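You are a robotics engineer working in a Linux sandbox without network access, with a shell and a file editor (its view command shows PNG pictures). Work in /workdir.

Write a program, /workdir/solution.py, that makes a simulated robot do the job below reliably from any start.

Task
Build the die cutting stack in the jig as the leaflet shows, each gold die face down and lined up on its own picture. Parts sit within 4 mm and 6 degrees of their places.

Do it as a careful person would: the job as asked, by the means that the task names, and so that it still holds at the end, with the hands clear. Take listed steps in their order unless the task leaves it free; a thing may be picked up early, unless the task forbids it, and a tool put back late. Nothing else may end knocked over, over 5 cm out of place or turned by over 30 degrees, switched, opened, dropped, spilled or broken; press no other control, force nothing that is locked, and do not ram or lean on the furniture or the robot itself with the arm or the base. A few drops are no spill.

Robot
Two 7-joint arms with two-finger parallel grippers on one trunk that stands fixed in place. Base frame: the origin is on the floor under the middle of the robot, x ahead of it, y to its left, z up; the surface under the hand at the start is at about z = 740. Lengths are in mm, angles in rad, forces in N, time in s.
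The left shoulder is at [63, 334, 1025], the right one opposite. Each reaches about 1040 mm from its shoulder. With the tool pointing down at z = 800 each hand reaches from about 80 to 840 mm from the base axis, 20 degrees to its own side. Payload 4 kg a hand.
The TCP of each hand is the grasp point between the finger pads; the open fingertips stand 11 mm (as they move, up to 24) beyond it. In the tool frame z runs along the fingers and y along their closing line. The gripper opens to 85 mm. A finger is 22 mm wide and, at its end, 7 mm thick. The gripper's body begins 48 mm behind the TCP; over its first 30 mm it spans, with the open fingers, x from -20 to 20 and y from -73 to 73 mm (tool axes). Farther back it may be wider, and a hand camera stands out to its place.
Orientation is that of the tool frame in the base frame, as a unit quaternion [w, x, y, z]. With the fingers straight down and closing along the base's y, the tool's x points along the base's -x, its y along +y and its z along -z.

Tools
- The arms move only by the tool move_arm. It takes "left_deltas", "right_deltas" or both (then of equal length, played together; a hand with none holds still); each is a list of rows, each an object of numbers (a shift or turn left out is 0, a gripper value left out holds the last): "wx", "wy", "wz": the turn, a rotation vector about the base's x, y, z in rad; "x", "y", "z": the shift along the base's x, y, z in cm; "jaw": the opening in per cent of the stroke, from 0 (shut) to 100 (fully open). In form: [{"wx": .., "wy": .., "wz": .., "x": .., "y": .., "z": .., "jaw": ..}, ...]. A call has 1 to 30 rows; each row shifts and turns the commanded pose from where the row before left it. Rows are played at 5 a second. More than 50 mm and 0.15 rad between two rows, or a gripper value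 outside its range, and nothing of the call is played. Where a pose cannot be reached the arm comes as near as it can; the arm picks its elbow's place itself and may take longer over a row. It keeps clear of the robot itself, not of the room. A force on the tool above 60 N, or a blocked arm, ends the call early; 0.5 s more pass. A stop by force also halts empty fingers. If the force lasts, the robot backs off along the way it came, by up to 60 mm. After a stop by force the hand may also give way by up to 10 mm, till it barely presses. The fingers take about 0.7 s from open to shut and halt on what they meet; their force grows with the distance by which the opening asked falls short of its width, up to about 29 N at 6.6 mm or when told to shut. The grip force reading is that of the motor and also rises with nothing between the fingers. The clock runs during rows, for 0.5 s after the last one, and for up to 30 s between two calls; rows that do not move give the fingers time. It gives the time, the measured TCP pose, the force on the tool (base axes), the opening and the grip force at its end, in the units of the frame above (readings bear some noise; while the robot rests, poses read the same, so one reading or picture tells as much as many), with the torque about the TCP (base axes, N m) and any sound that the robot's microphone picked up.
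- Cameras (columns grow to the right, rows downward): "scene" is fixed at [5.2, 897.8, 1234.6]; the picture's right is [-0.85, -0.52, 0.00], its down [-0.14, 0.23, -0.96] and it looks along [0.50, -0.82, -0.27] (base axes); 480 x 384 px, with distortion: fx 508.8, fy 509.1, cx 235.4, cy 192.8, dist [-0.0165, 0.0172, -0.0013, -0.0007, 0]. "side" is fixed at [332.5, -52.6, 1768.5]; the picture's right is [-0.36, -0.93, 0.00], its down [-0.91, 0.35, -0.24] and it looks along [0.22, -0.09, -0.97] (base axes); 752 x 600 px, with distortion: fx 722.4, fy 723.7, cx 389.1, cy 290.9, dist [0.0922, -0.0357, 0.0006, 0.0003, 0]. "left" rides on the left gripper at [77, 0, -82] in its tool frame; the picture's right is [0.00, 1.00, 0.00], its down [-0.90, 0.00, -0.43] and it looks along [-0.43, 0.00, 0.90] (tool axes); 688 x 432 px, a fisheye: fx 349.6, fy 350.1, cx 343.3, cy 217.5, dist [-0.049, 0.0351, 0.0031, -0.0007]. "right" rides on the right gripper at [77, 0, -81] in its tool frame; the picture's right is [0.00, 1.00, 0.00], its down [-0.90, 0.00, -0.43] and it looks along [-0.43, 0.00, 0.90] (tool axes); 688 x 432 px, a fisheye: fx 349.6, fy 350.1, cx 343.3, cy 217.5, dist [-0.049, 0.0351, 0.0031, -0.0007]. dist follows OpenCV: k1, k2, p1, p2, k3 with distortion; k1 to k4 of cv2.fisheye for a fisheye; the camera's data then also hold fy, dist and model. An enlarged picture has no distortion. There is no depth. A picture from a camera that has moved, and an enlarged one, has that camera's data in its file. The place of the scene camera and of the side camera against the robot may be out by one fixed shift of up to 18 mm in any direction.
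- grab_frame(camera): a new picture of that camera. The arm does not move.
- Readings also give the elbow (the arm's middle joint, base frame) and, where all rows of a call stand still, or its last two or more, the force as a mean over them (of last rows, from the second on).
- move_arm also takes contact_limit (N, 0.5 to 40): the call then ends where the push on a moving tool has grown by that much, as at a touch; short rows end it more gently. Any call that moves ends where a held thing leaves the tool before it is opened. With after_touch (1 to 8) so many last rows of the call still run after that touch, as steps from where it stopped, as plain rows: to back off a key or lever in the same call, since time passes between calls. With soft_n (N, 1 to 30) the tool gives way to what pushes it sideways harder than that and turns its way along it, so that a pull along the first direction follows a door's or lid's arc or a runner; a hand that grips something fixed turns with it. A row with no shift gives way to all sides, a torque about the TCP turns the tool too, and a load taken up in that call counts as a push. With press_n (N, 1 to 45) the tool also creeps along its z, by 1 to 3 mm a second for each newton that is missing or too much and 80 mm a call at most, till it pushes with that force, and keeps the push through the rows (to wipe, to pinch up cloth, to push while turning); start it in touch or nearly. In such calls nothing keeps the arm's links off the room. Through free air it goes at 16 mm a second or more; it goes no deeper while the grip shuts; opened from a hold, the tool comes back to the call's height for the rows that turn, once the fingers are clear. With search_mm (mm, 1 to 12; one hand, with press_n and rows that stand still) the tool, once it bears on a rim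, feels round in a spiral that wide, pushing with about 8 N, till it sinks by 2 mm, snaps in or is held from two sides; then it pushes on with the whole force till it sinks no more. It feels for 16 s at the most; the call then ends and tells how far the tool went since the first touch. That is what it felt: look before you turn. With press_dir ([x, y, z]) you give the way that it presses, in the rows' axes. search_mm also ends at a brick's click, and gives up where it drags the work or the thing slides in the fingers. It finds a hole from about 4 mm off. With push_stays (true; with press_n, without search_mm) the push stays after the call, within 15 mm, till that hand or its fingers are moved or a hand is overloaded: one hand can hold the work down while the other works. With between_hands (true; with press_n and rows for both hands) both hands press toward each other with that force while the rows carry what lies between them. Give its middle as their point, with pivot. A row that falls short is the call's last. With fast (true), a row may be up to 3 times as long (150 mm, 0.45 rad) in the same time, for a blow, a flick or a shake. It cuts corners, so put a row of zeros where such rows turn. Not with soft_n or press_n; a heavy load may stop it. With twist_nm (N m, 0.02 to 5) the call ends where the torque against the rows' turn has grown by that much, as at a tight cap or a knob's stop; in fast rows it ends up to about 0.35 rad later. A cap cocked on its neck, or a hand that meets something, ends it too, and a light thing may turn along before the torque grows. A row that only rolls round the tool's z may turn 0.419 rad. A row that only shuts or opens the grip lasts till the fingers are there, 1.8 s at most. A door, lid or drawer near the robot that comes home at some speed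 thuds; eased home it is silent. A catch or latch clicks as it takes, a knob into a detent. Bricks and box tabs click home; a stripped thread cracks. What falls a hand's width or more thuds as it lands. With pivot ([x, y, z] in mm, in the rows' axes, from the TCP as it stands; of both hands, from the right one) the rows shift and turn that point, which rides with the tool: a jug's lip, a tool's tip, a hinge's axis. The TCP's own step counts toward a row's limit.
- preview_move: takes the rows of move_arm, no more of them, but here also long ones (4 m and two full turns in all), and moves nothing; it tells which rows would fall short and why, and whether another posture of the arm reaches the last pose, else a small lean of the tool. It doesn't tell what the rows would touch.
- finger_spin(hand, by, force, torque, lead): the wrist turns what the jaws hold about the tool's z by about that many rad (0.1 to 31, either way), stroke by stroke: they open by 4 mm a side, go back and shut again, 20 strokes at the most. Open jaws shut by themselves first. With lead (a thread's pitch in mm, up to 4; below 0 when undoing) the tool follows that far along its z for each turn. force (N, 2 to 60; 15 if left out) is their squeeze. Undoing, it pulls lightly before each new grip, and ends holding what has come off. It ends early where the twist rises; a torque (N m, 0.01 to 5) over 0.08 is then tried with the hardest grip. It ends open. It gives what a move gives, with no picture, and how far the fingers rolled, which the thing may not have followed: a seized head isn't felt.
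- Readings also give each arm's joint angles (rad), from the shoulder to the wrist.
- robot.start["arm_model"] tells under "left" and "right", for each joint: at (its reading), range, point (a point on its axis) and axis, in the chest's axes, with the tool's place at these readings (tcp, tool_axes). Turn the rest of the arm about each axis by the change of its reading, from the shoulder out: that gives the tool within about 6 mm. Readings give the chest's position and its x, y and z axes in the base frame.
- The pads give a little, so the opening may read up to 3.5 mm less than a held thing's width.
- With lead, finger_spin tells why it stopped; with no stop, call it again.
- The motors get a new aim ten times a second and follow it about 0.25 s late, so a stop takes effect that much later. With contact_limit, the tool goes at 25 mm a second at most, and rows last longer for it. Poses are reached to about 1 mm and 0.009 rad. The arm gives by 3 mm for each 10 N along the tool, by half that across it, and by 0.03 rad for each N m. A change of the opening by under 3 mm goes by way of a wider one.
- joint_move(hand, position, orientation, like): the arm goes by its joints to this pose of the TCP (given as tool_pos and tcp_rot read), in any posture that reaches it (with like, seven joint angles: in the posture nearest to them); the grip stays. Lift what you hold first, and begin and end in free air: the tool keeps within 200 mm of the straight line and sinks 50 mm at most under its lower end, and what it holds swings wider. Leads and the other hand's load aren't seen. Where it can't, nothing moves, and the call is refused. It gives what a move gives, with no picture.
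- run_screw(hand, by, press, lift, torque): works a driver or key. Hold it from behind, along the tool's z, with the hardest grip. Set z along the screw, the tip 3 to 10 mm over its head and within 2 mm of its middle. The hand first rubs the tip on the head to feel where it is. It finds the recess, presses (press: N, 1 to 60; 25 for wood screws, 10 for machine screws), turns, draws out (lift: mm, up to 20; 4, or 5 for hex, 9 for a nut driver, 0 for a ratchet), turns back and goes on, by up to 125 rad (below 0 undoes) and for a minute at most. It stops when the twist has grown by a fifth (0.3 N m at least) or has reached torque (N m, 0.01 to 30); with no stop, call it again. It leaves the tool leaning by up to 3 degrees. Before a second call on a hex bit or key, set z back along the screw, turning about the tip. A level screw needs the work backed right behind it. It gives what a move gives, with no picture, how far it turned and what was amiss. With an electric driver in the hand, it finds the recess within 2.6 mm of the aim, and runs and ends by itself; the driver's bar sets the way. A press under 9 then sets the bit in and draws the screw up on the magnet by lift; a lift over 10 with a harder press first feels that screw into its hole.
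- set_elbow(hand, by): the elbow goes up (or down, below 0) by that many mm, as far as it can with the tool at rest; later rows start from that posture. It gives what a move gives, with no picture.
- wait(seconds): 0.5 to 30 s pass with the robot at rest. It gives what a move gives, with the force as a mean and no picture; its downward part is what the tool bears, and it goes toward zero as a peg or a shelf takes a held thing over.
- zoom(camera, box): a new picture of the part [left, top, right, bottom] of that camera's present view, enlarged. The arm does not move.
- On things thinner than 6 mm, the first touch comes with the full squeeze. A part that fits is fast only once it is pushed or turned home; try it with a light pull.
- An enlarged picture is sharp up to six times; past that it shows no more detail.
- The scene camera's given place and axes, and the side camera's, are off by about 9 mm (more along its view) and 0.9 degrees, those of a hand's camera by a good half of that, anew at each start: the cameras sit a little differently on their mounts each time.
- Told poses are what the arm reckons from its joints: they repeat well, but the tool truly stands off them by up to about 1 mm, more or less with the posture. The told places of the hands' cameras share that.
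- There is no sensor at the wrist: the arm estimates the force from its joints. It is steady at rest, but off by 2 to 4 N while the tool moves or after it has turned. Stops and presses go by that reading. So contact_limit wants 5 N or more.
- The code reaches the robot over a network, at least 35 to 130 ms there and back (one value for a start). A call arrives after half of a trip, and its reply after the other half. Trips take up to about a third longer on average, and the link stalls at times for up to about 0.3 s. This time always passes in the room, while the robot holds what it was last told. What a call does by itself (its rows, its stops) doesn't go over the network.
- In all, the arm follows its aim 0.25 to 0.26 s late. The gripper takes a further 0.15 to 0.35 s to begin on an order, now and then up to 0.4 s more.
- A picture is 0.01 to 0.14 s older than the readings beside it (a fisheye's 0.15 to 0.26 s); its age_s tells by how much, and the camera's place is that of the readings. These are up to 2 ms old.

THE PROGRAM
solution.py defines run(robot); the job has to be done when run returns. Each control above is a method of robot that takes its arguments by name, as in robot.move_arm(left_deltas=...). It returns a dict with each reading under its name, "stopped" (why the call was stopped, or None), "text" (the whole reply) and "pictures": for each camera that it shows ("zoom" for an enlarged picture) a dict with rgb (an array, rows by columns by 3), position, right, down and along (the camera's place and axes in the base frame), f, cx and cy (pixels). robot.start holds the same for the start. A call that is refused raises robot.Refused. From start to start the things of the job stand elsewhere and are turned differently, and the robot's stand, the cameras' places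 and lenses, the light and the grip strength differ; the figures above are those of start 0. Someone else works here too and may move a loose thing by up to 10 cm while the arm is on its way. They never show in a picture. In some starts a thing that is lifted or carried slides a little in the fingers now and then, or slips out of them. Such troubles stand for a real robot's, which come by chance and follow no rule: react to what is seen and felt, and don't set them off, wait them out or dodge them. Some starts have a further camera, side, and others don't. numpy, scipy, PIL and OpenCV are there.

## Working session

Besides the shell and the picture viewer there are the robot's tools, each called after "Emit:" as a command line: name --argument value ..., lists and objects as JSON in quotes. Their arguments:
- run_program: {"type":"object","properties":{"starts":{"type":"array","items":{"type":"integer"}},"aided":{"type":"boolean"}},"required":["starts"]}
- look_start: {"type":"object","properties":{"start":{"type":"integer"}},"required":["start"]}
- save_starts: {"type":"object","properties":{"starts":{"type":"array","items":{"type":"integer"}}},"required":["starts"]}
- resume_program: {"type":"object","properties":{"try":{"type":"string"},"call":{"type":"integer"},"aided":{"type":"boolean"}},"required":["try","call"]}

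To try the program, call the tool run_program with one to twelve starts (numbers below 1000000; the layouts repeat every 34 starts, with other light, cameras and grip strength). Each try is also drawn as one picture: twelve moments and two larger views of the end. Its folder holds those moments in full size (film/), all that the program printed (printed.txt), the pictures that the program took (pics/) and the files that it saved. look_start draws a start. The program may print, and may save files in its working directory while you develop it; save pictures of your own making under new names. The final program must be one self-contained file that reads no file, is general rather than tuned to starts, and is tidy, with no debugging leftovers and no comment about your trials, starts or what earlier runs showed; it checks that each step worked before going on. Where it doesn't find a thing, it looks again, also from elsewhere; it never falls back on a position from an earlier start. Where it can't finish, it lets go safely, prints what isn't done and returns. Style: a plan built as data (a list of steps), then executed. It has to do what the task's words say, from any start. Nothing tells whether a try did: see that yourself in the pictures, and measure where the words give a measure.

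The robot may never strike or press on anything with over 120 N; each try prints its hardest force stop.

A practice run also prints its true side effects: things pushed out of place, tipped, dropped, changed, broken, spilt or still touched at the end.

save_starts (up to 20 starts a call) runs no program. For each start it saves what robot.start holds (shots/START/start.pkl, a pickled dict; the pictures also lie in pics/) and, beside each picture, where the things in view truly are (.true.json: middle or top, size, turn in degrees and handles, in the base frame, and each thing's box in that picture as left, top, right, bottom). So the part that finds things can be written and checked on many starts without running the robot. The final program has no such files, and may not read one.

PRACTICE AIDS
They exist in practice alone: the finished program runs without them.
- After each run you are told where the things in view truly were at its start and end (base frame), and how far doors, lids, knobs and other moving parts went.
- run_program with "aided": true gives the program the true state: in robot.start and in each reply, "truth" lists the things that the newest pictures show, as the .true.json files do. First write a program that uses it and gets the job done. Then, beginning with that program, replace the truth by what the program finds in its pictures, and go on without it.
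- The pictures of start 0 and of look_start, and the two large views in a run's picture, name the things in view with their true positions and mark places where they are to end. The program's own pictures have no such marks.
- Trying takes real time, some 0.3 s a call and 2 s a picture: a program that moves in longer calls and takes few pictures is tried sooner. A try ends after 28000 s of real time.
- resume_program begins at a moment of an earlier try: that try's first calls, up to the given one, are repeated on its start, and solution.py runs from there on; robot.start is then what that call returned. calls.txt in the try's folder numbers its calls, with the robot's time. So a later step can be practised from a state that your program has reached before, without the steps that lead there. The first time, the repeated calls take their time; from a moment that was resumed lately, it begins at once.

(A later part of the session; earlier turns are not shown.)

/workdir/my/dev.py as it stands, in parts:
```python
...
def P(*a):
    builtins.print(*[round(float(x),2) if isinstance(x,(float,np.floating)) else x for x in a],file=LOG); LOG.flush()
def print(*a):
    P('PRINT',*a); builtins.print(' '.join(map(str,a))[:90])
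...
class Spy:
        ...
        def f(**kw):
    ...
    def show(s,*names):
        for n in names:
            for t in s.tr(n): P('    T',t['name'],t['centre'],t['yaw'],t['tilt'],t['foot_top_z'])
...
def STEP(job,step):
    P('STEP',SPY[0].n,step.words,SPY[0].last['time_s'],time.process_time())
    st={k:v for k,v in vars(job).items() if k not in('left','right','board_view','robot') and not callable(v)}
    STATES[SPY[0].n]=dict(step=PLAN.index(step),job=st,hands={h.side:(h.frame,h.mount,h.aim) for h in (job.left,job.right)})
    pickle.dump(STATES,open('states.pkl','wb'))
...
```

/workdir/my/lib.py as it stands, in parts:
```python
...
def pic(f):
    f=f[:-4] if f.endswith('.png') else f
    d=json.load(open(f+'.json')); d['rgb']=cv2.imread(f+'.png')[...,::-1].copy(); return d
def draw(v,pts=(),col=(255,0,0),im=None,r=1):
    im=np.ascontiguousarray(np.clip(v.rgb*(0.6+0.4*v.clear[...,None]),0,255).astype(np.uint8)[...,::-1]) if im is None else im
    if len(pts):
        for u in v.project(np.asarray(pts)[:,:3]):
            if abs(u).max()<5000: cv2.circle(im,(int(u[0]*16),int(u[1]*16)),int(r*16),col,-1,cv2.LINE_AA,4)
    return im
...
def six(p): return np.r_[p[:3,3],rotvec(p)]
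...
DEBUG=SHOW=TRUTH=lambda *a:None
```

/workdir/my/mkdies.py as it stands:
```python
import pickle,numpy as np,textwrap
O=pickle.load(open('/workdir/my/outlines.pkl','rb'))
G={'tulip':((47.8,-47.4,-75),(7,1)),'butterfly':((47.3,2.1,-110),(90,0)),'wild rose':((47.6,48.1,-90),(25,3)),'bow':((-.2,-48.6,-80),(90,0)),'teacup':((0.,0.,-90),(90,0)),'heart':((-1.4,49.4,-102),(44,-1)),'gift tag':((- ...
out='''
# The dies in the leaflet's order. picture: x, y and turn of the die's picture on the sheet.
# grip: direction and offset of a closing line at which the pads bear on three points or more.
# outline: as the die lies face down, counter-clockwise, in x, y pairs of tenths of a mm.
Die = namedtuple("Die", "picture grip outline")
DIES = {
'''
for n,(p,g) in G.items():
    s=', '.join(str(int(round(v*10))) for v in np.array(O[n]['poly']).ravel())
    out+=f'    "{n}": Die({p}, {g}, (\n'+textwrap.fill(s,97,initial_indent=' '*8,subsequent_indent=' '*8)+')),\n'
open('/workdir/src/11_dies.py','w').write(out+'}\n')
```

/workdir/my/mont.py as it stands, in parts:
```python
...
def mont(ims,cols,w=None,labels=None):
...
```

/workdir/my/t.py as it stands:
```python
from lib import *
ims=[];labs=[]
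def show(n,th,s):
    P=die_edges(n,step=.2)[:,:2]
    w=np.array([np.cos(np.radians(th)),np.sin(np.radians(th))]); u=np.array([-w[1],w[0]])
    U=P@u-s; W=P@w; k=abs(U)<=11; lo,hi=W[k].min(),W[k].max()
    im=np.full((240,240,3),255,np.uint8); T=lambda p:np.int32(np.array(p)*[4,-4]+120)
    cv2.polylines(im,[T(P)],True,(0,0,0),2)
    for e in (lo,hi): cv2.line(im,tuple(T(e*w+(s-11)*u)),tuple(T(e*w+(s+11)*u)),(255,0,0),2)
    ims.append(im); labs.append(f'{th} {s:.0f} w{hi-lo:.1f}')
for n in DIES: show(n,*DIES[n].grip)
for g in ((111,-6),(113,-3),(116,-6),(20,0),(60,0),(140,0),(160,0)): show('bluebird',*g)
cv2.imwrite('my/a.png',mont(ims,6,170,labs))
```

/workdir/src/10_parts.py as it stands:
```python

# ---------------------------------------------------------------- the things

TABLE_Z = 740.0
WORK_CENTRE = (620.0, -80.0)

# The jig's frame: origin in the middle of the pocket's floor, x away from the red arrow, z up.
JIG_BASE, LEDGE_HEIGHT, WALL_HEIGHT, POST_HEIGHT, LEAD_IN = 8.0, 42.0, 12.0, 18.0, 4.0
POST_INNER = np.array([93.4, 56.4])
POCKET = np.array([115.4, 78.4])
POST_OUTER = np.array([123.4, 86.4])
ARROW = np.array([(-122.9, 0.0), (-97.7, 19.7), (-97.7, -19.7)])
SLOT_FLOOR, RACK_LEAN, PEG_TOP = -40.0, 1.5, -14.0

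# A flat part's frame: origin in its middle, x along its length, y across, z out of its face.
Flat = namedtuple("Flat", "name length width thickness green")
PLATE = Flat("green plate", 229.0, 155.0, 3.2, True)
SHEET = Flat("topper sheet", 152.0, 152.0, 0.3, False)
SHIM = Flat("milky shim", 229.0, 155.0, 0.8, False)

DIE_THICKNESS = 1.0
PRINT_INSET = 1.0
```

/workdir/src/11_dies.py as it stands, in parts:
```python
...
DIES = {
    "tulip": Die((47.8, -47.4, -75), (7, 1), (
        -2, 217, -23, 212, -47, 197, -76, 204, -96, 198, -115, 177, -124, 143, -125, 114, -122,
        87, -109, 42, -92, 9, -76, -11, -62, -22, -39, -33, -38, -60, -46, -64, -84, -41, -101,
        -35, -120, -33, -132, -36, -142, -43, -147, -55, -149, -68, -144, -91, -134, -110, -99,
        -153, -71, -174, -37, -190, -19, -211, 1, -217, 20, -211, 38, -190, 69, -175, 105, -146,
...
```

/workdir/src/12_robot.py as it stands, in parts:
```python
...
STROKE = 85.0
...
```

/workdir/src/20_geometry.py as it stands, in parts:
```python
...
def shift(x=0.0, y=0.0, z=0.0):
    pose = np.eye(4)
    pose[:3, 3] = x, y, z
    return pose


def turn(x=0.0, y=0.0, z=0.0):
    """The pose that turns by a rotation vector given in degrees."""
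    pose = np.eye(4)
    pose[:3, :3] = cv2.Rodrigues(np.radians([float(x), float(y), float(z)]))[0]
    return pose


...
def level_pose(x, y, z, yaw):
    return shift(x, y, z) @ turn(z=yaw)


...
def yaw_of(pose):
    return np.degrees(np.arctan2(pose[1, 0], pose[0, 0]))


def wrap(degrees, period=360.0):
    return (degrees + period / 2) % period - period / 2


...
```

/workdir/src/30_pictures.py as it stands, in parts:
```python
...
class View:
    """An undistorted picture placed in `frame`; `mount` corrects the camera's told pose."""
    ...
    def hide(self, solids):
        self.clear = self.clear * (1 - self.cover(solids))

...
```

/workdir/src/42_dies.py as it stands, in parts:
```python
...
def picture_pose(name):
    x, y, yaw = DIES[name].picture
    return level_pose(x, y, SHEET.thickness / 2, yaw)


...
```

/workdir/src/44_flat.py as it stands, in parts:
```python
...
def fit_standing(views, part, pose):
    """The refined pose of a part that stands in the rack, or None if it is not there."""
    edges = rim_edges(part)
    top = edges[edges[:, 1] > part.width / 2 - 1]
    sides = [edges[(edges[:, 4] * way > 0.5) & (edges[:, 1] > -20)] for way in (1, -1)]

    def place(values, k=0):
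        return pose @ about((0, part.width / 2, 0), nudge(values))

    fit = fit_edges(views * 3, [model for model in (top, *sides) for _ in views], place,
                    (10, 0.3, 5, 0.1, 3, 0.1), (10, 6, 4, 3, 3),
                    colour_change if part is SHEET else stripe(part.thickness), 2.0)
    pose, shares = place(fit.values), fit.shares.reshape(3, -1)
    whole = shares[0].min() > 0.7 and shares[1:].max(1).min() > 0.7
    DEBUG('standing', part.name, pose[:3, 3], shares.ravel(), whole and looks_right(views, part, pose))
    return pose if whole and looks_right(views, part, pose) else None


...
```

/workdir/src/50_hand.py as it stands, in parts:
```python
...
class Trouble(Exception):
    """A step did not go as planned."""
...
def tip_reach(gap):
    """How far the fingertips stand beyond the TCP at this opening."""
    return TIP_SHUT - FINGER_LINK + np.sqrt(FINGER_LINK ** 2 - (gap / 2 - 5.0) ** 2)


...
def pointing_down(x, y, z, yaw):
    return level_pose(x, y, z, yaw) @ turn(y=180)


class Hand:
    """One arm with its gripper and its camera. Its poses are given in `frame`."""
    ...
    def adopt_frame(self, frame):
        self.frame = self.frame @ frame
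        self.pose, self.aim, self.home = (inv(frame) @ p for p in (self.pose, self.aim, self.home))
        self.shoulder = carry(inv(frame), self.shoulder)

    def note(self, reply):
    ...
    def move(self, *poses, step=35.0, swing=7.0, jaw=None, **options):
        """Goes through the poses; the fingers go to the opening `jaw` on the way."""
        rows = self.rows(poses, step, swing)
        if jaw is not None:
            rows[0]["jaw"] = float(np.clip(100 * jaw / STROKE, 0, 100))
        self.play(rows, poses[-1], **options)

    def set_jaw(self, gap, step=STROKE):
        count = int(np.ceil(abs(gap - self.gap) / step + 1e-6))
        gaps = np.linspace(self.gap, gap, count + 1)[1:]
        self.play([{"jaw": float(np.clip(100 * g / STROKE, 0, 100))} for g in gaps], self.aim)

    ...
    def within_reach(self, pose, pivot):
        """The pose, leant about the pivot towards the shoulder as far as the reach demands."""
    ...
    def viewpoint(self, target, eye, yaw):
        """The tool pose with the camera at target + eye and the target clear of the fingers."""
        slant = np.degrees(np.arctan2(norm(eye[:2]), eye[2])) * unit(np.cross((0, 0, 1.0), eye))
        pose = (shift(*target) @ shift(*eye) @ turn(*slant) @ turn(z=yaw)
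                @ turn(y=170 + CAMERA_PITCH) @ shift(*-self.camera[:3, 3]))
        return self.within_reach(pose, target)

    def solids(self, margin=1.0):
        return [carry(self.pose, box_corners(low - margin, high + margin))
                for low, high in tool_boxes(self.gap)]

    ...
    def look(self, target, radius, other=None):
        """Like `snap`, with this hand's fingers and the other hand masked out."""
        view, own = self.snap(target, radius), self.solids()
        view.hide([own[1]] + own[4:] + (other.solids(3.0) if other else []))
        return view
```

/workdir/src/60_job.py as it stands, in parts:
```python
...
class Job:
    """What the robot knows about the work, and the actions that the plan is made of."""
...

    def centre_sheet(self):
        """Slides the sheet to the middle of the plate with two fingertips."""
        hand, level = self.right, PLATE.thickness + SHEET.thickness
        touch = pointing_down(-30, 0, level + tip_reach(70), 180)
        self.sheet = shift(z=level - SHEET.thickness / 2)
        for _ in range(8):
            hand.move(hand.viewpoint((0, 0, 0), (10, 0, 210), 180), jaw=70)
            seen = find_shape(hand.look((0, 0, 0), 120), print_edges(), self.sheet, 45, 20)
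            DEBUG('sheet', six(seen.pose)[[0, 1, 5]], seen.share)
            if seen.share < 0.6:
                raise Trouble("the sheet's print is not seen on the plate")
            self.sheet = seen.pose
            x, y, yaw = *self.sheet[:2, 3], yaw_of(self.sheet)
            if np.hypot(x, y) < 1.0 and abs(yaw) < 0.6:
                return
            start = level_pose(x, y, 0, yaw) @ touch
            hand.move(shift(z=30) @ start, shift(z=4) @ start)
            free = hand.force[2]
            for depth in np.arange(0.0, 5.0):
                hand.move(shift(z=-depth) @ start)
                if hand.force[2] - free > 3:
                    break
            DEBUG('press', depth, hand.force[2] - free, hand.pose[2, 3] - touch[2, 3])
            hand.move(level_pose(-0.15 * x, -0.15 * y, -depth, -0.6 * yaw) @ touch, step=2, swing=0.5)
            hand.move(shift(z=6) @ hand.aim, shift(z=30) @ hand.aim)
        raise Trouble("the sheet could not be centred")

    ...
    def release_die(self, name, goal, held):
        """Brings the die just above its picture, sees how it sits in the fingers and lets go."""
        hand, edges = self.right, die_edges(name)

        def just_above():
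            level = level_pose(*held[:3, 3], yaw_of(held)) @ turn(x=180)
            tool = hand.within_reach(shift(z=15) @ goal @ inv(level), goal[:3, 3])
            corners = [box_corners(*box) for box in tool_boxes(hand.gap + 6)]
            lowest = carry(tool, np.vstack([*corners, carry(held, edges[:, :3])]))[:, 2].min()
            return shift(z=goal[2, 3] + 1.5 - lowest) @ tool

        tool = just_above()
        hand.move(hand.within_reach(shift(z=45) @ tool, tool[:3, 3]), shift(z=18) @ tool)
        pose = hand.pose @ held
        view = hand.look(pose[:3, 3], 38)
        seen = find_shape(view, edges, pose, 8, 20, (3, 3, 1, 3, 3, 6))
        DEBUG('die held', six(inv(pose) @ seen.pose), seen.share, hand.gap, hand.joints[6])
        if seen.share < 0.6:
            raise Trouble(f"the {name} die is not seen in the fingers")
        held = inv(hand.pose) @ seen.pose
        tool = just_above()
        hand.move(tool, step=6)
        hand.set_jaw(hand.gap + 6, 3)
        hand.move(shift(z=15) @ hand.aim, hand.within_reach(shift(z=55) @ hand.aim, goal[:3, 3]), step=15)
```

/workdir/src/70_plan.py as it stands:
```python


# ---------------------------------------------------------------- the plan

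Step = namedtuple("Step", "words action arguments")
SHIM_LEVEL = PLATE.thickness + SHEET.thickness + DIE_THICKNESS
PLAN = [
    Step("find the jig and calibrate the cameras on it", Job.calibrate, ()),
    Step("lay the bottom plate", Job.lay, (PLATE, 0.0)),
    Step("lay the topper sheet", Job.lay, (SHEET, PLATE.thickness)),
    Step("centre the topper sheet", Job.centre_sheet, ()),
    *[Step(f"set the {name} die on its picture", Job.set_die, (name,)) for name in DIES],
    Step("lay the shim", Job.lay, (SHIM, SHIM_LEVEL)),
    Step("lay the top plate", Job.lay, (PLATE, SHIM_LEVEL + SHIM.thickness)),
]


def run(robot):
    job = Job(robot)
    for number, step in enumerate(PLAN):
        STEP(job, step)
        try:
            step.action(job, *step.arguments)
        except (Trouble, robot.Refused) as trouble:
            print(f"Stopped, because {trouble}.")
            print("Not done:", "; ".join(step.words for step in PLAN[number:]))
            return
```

View /workdir/my/a.png

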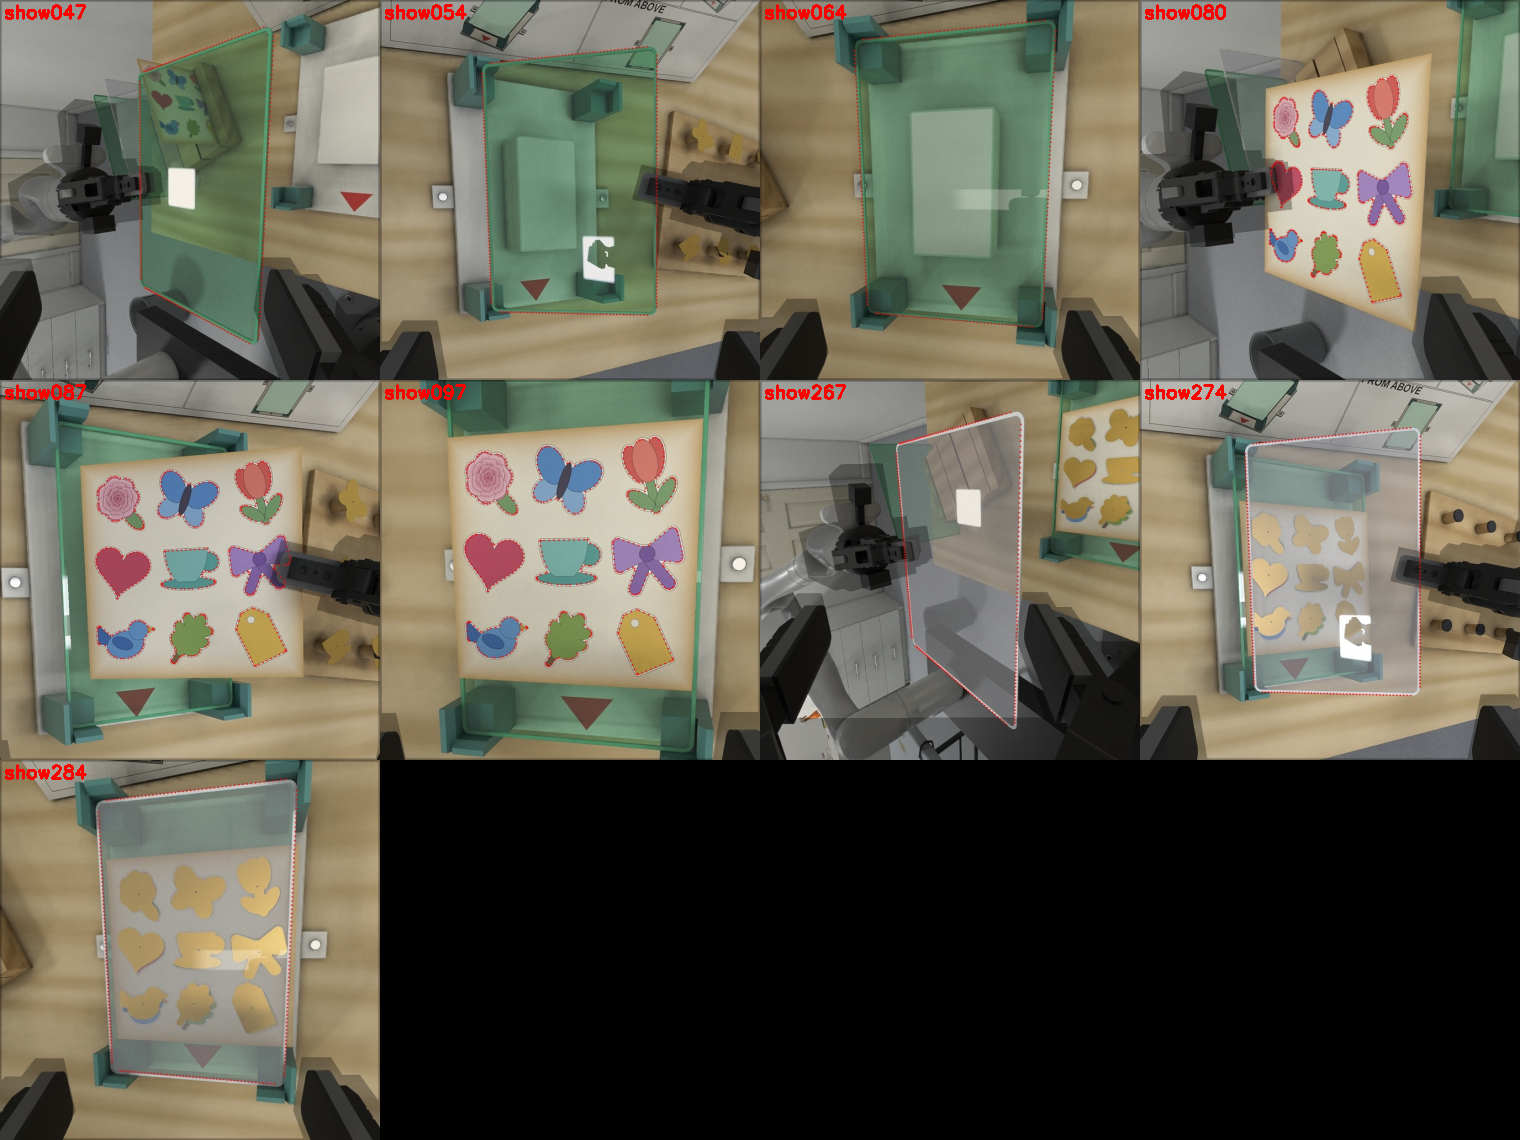

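```bash
cd /workdir && python3 my/t.py
```

```text
(no output)
```

View /workdir/my/a.png

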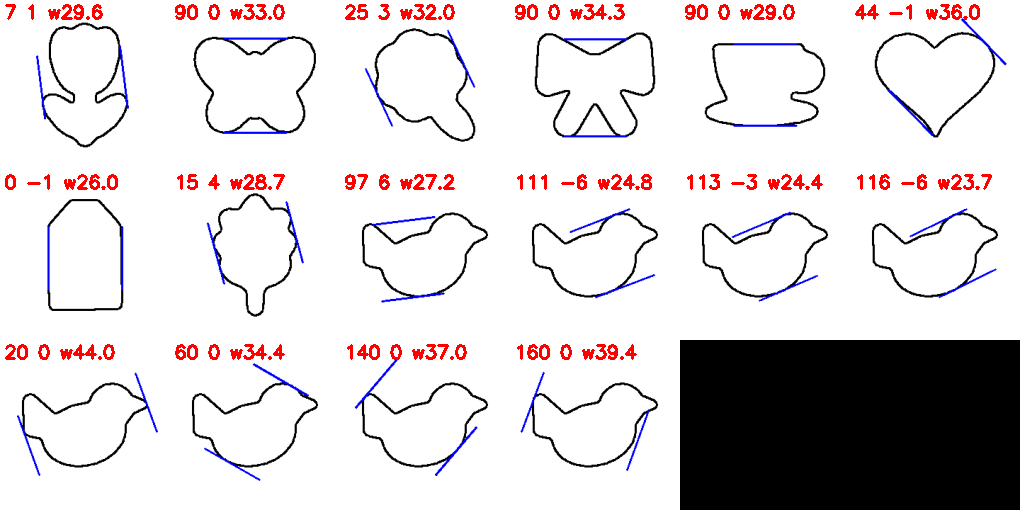

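```bash
cd /workdir && sed -i "s/(97,6)/(114,-3)/" my/mkdies.py && python3 my/mkdies.py && ls runs/021_start6/pics | grep png | tr '\n' ' ' | cut -c1-900; cat my/mont.py | head -20
```

```text
000_left.png 000_right.png 000_scene.png 000_side.png 008_zoom.png 010_zoom.png 012_zoom.png 015_zoom.png 017_zoom.png 020_zoom.png 022_zoom.png 026_zoom.png 029_zoom.png 032_zoom.png 034_zoom.png 037_zoom.png 039_zoom.png 045_zoom.png 046_zoom.png 048_zoom.png 049_zoom.png 052_zoom.png 053_zoom.png 059_zoom.png 069_zoom.png 080_zoom.png 081_zoom.png 086_zoom.png 087_zoom.png 090_zoom.png 091_zoom.png 093_zoom.png 094_zoom.png 100_zoom.png 109_zoom.png 120_zoom.png 121_zoom.png 125_zoom.png 131_zoom.png 134_zoom.png 136_zoom.png 139_zoom.png 144_zoom.png 150_zoom.png 153_zoom.png 156_zoom.png 160_zoom.png 167_zoom.png 169_zoom.png 173_zoom.png 177_zoom.png 184_zoom.png 186_zoom.png 189_zoom.png 194_zoom.png 200_zoom.png 203_zoom.png 206_zoom.png 210_zoom.png 217_zoom.png 219_zoom.png 222_zoom.png 227_zoom.png 233_zoom.png 235_zoom.png 238_zoom.png 243_zoom.png 249_zoom.png 251_zoom.png 2
import cv2,numpy as np,sys
def mont(ims,cols,w=None,labels=None):
    if w: ims=[cv2.resize(i,(w,int(i.shape[0]*w/i.shape[1])),interpolation=cv2.INTER_AREA) for i in ims]
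    ims=[i if i.ndim==3 else cv2.cvtColor(i,cv2.COLOR_GRAY2BGR) for i in ims]
    H=max(i.shape[0] for i in ims);W=max(i.shape[1] for i in ims)
    rows=(len(ims)+cols-1)//cols
    o=np.zeros((rows*H,cols*W,3),np.uint8)
    for k,i in enumerate(ims):
        y,x=k//cols*H,k%cols*W
        o[y:y+i.shape[0],x:x+i.shape[1]]=i
        if labels: cv2.putText(o,str(labels[k]),(x+4,y+18),0,0.6,(0,0,255),2)
    return o
if __name__=='__main__':
    out,cols,w=sys.argv[1],int(sys.argv[2]),int(sys.argv[3])
    fs=sys.argv[4:]
    cv2.imwrite(out,mont([cv2.imread(f) for f in fs],cols,w or None,[f.split('/')[-1][:-4] if 'shots' not in f else f.split('/')[1] for f in fs]))
```

```bash
cd /workdir && cat >> my/lib.py <<'E'

class Run:
    "views of a dev run by call number"
    def __init__(s,run):
        s.d=glob.glob(f'/workdir/runs/{run}')[0]; s.rec=pickle.load(open(s.d+'/rec.pkl','rb')); s.S=pickle.load(open(s.d+'/states.pkl','rb'))
        s.z=dict(zip([i for i,r in enumerate(s.rec,1) if r[0]=='zoom'],sorted(glob.glob(s.d+'/pics/*_zoom.png'),key=lambda f:int(f.split('/')[-1].split('_')[0]))))
    def state(s,n): return s.S[max(c for c in s.S if c<n)]
    def reading(s,n): return next(r[2] for r in s.rec[:n][::-1] if 'time_s' in r[2])
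    def hand(s,n,side):
        h=Hand.__new__(Hand); h.side=side; h.frame,h.mount,_=s.state(n)['hands'][side]; h.note(s.reading(n)); return h
    def view(s,n):
        side=s.rec[n-1][1]['camera']; h=s.hand(n,side); o=s.hand(n,'left' if side=='right' else 'right')
        v=View(pic(s.z[n]),h.mount,h.frame); own=h.solids(); v.hide([own[1]]+own[4:]+o.solids(3.0)); return v
    def truth(s,n,name): return [t for t in s.rec[n-1][2].get('truth',[]) if name in t['name']]
E
cat > my/t.py <<'E'
from lib import *
r=Run('021_start6'); ns=[106,123,183,213,228,244]
cv2.imwrite('my/a.png',mont([draw(r.view(n)) for n in ns],3,450,ns))
E
python3 my/t.py
```

```text
(no output)
```

View /workdir/my/a.png

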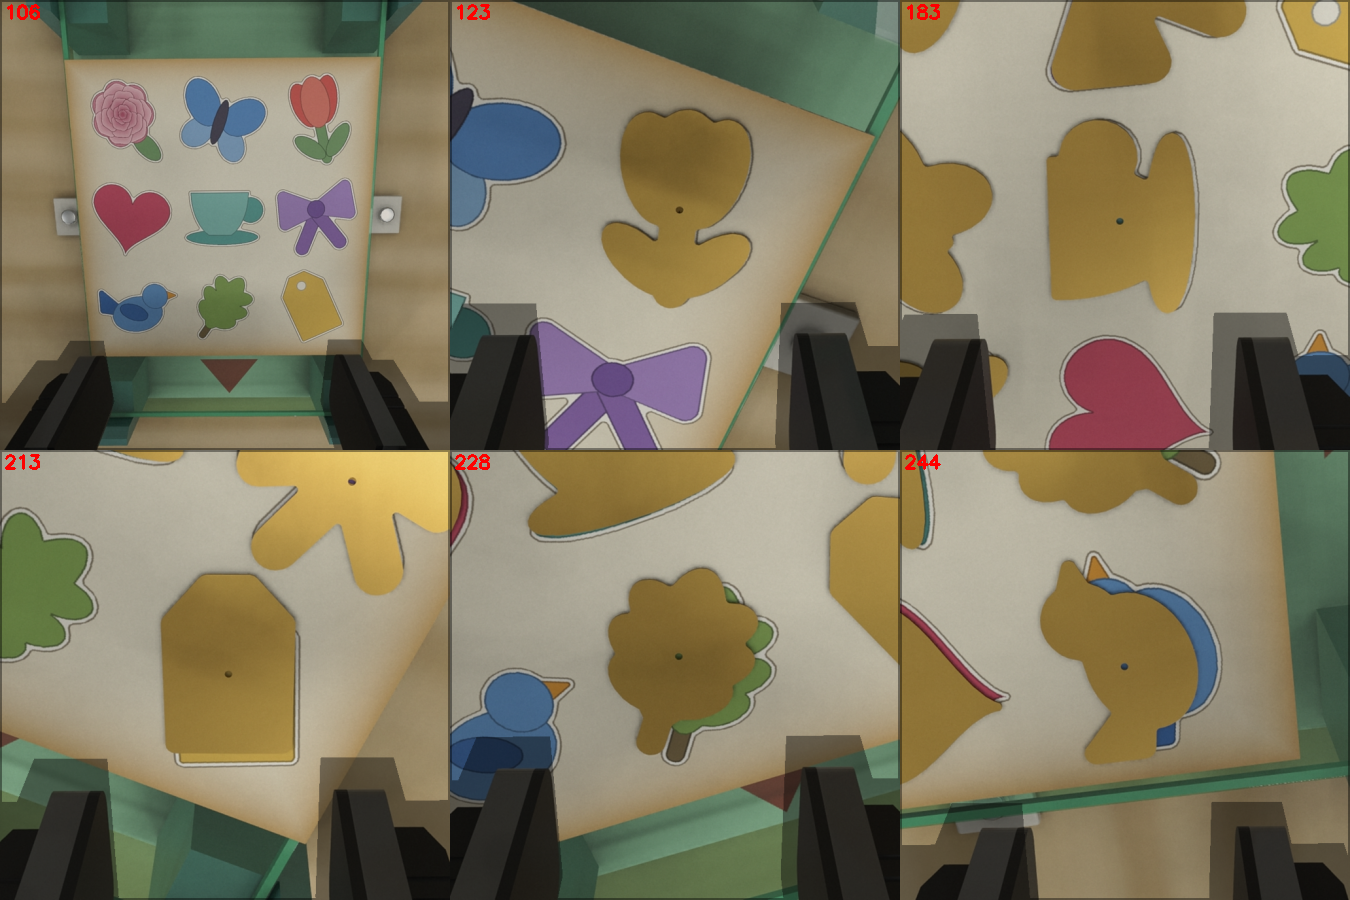

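```bash
cd /workdir && python3 - <<'E'
s=open('src/50_hand.py').read()
s=s.replace('''    def set_jaw(self, gap, step=STROKE):''','''    def touch_down(self, pose, give=2.5):
        """Sinks to the pose and on, till the arm gives by `give` mm on what lies there.

        Tells how much higher than the pose that is.
        """
        self.move(shift(z=25) @ pose, shift(z=8) @ pose, step=20)
        for depth in give + np.array([0, 1.5, 3, 4.5]):
            self.move(shift(z=-depth) @ pose, step=3, touching=True)
            if self.pose[2, 3] - self.aim[2, 3] > give - 0.8:
                return self.pose[2, 3] - pose[2, 3]
        raise Trouble("the fingertips found nothing to bear on")

    def set_jaw(self, gap, step=STROKE):''')
open('src/50_hand.py','w').write(s)
s=open('src/60_job.py').read()
s=s.replace('''    def centre_sheet(self):''','''    def feel_plate(self):
        """Touches the bottom plate; its height corrects what the right camera has told."""
        hand = self.right
        touch = pointing_down(-50, -20, PLATE.thickness + tip_reach(20), -90)
        hand.move(hand.within_reach(shift(z=50) @ touch, touch[:3, 3]), jaw=20)
        higher = hand.touch_down(touch)
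        DEBUG('felt', higher, hand.frame[2, 3] + higher, hand.force)
        hand.move(shift(z=10) @ touch, shift(z=30) @ touch)
        if abs(higher) > 4.5:
            raise Trouble("the bottom plate does not lie flat in the jig")
        hand.adopt_frame(shift(z=higher))
        hand.mount = inv(hand.camera) @ shift(z=-higher) @ hand.camera @ hand.mount

    def centre_sheet(self):''')
a=s.index("            hand.move(shift(z=30) @ start, shift(z=4) @ start)"); b=s.index("            hand.move(shift(z=6) @ hand.aim, shift(z=30) @ hand.aim)")
s=s[:a]+'''            hand.touch_down(start)
            hand.move(level_pose(-0.15 * x, -0.15 * y, 0, -0.6 * yaw) @ touch @ inv(start) @ hand.aim,
                      step=2, swing=0.5, touching=True)
'''+s[b:]
s=s.replace("goal[2, 3] + 1.5 - lowest","goal[2, 3] + 2.0 - lowest")
s=s.replace("        hand.set_jaw(hand.gap + 6, 3)\n","        DEBUG('at release', six(inv(tool) @ hand.pose))\n        hand.set_jaw(hand.gap + 6, 3)\n")
open('src/60_job.py','w').write(s)
s=open('src/70_plan.py').read()
s=s.replace('''    Step("lay the topper sheet"''','''    Step("feel that the bottom plate lies flat", Job.feel_plate, ()),
    Step("lay the topper sheet"''')
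open('src/70_plan.py','w').write(s)
s=open('src/44_flat.py').read()
s=s.replace("whole = shares[0].min() > 0.7 and shares[1:].max(1).min() > 0.7","top_share, side_share = shares[0].min(), shares[1:].max(1).min()\n    whole = top_share > 0.7 and top_share + side_share > 1.42")
open('src/44_flat.py','w').write(s)
s=open('src/10_parts.py').read()
open('src/10_parts.py','w').write(s.replace("DIE_THICKNESS = 1.0","DIE_THICKNESS = 0.8"))
E
cat > my/e9.py <<'E'
def run(robot):
    job=Job(robot)
    for step in PLAN:
        STEP(job,step)
        try: step.action(job,*step.arguments)
        except (Trouble, robot.Refused) as t:
            P('FAIL',step.words,t); R=job.right
            if step.action!=Job.set_die:
                robot.wait(seconds=1); robot.grab_frame(camera='scene'); robot.grab_frame(camera='left'); robot.grab_frame(camera='right'); return
            P('  at',six(R.pose),R.gap); R.set_jaw(50); R.move(shift(z=15)@R.aim,R.viewpoint((-20,-150,0),(0,0,400),-120)); R.look((-20,-150,0),300); robot.show(step.arguments[0]); job.board_view=None
E
cat > my/judge.py <<'E'
# usage: judge.py RUNPREFIX : final truth from rec.pkl of aided runs
from lib import *
for d in sorted(glob.glob(f'/workdir/runs/{sys.argv[1]}_*')):
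    rec=pickle.load(open(d+'/rec.pkl','rb')); T={}; plates=[]
    for k,kw,r in rec:
        for t in r.get('truth') or []: T[t['name']]=t
        pl=[t for t in r.get('truth') or [] if 'green' in t['name']]
        if pl: plates=pl
    p=min(plates,key=lambda t:t['centre'][2]); J=level_pose(*p['centre'],wrap(p['yaw']+90,180)); o=[]
    for n,t in T.items():
        key=[k for k in DIES if k in n]
        if key or 'sheet' in n or 'shim' in n or 'green' in n:
            if 'green' in n: t=max(plates,key=lambda t:t['centre'][2])
            g=J@picture_pose(key[0]) if key else J@turn(z=-90)
            o.append(f"{(key[0] if key else n).split()[-1][:5]} {norm(t['centre'][:2]-g[:2,3]):.0f}/{wrap(t['yaw']-yaw_of(g),180):.0f}"+(f" z{t['centre'][2]:.0f}" if not key else ''))
    print(d.split('/')[-1],len(rec),'|'.join(o))
E
my/mk.sh my/e9.py
```

```text
(no output)
```

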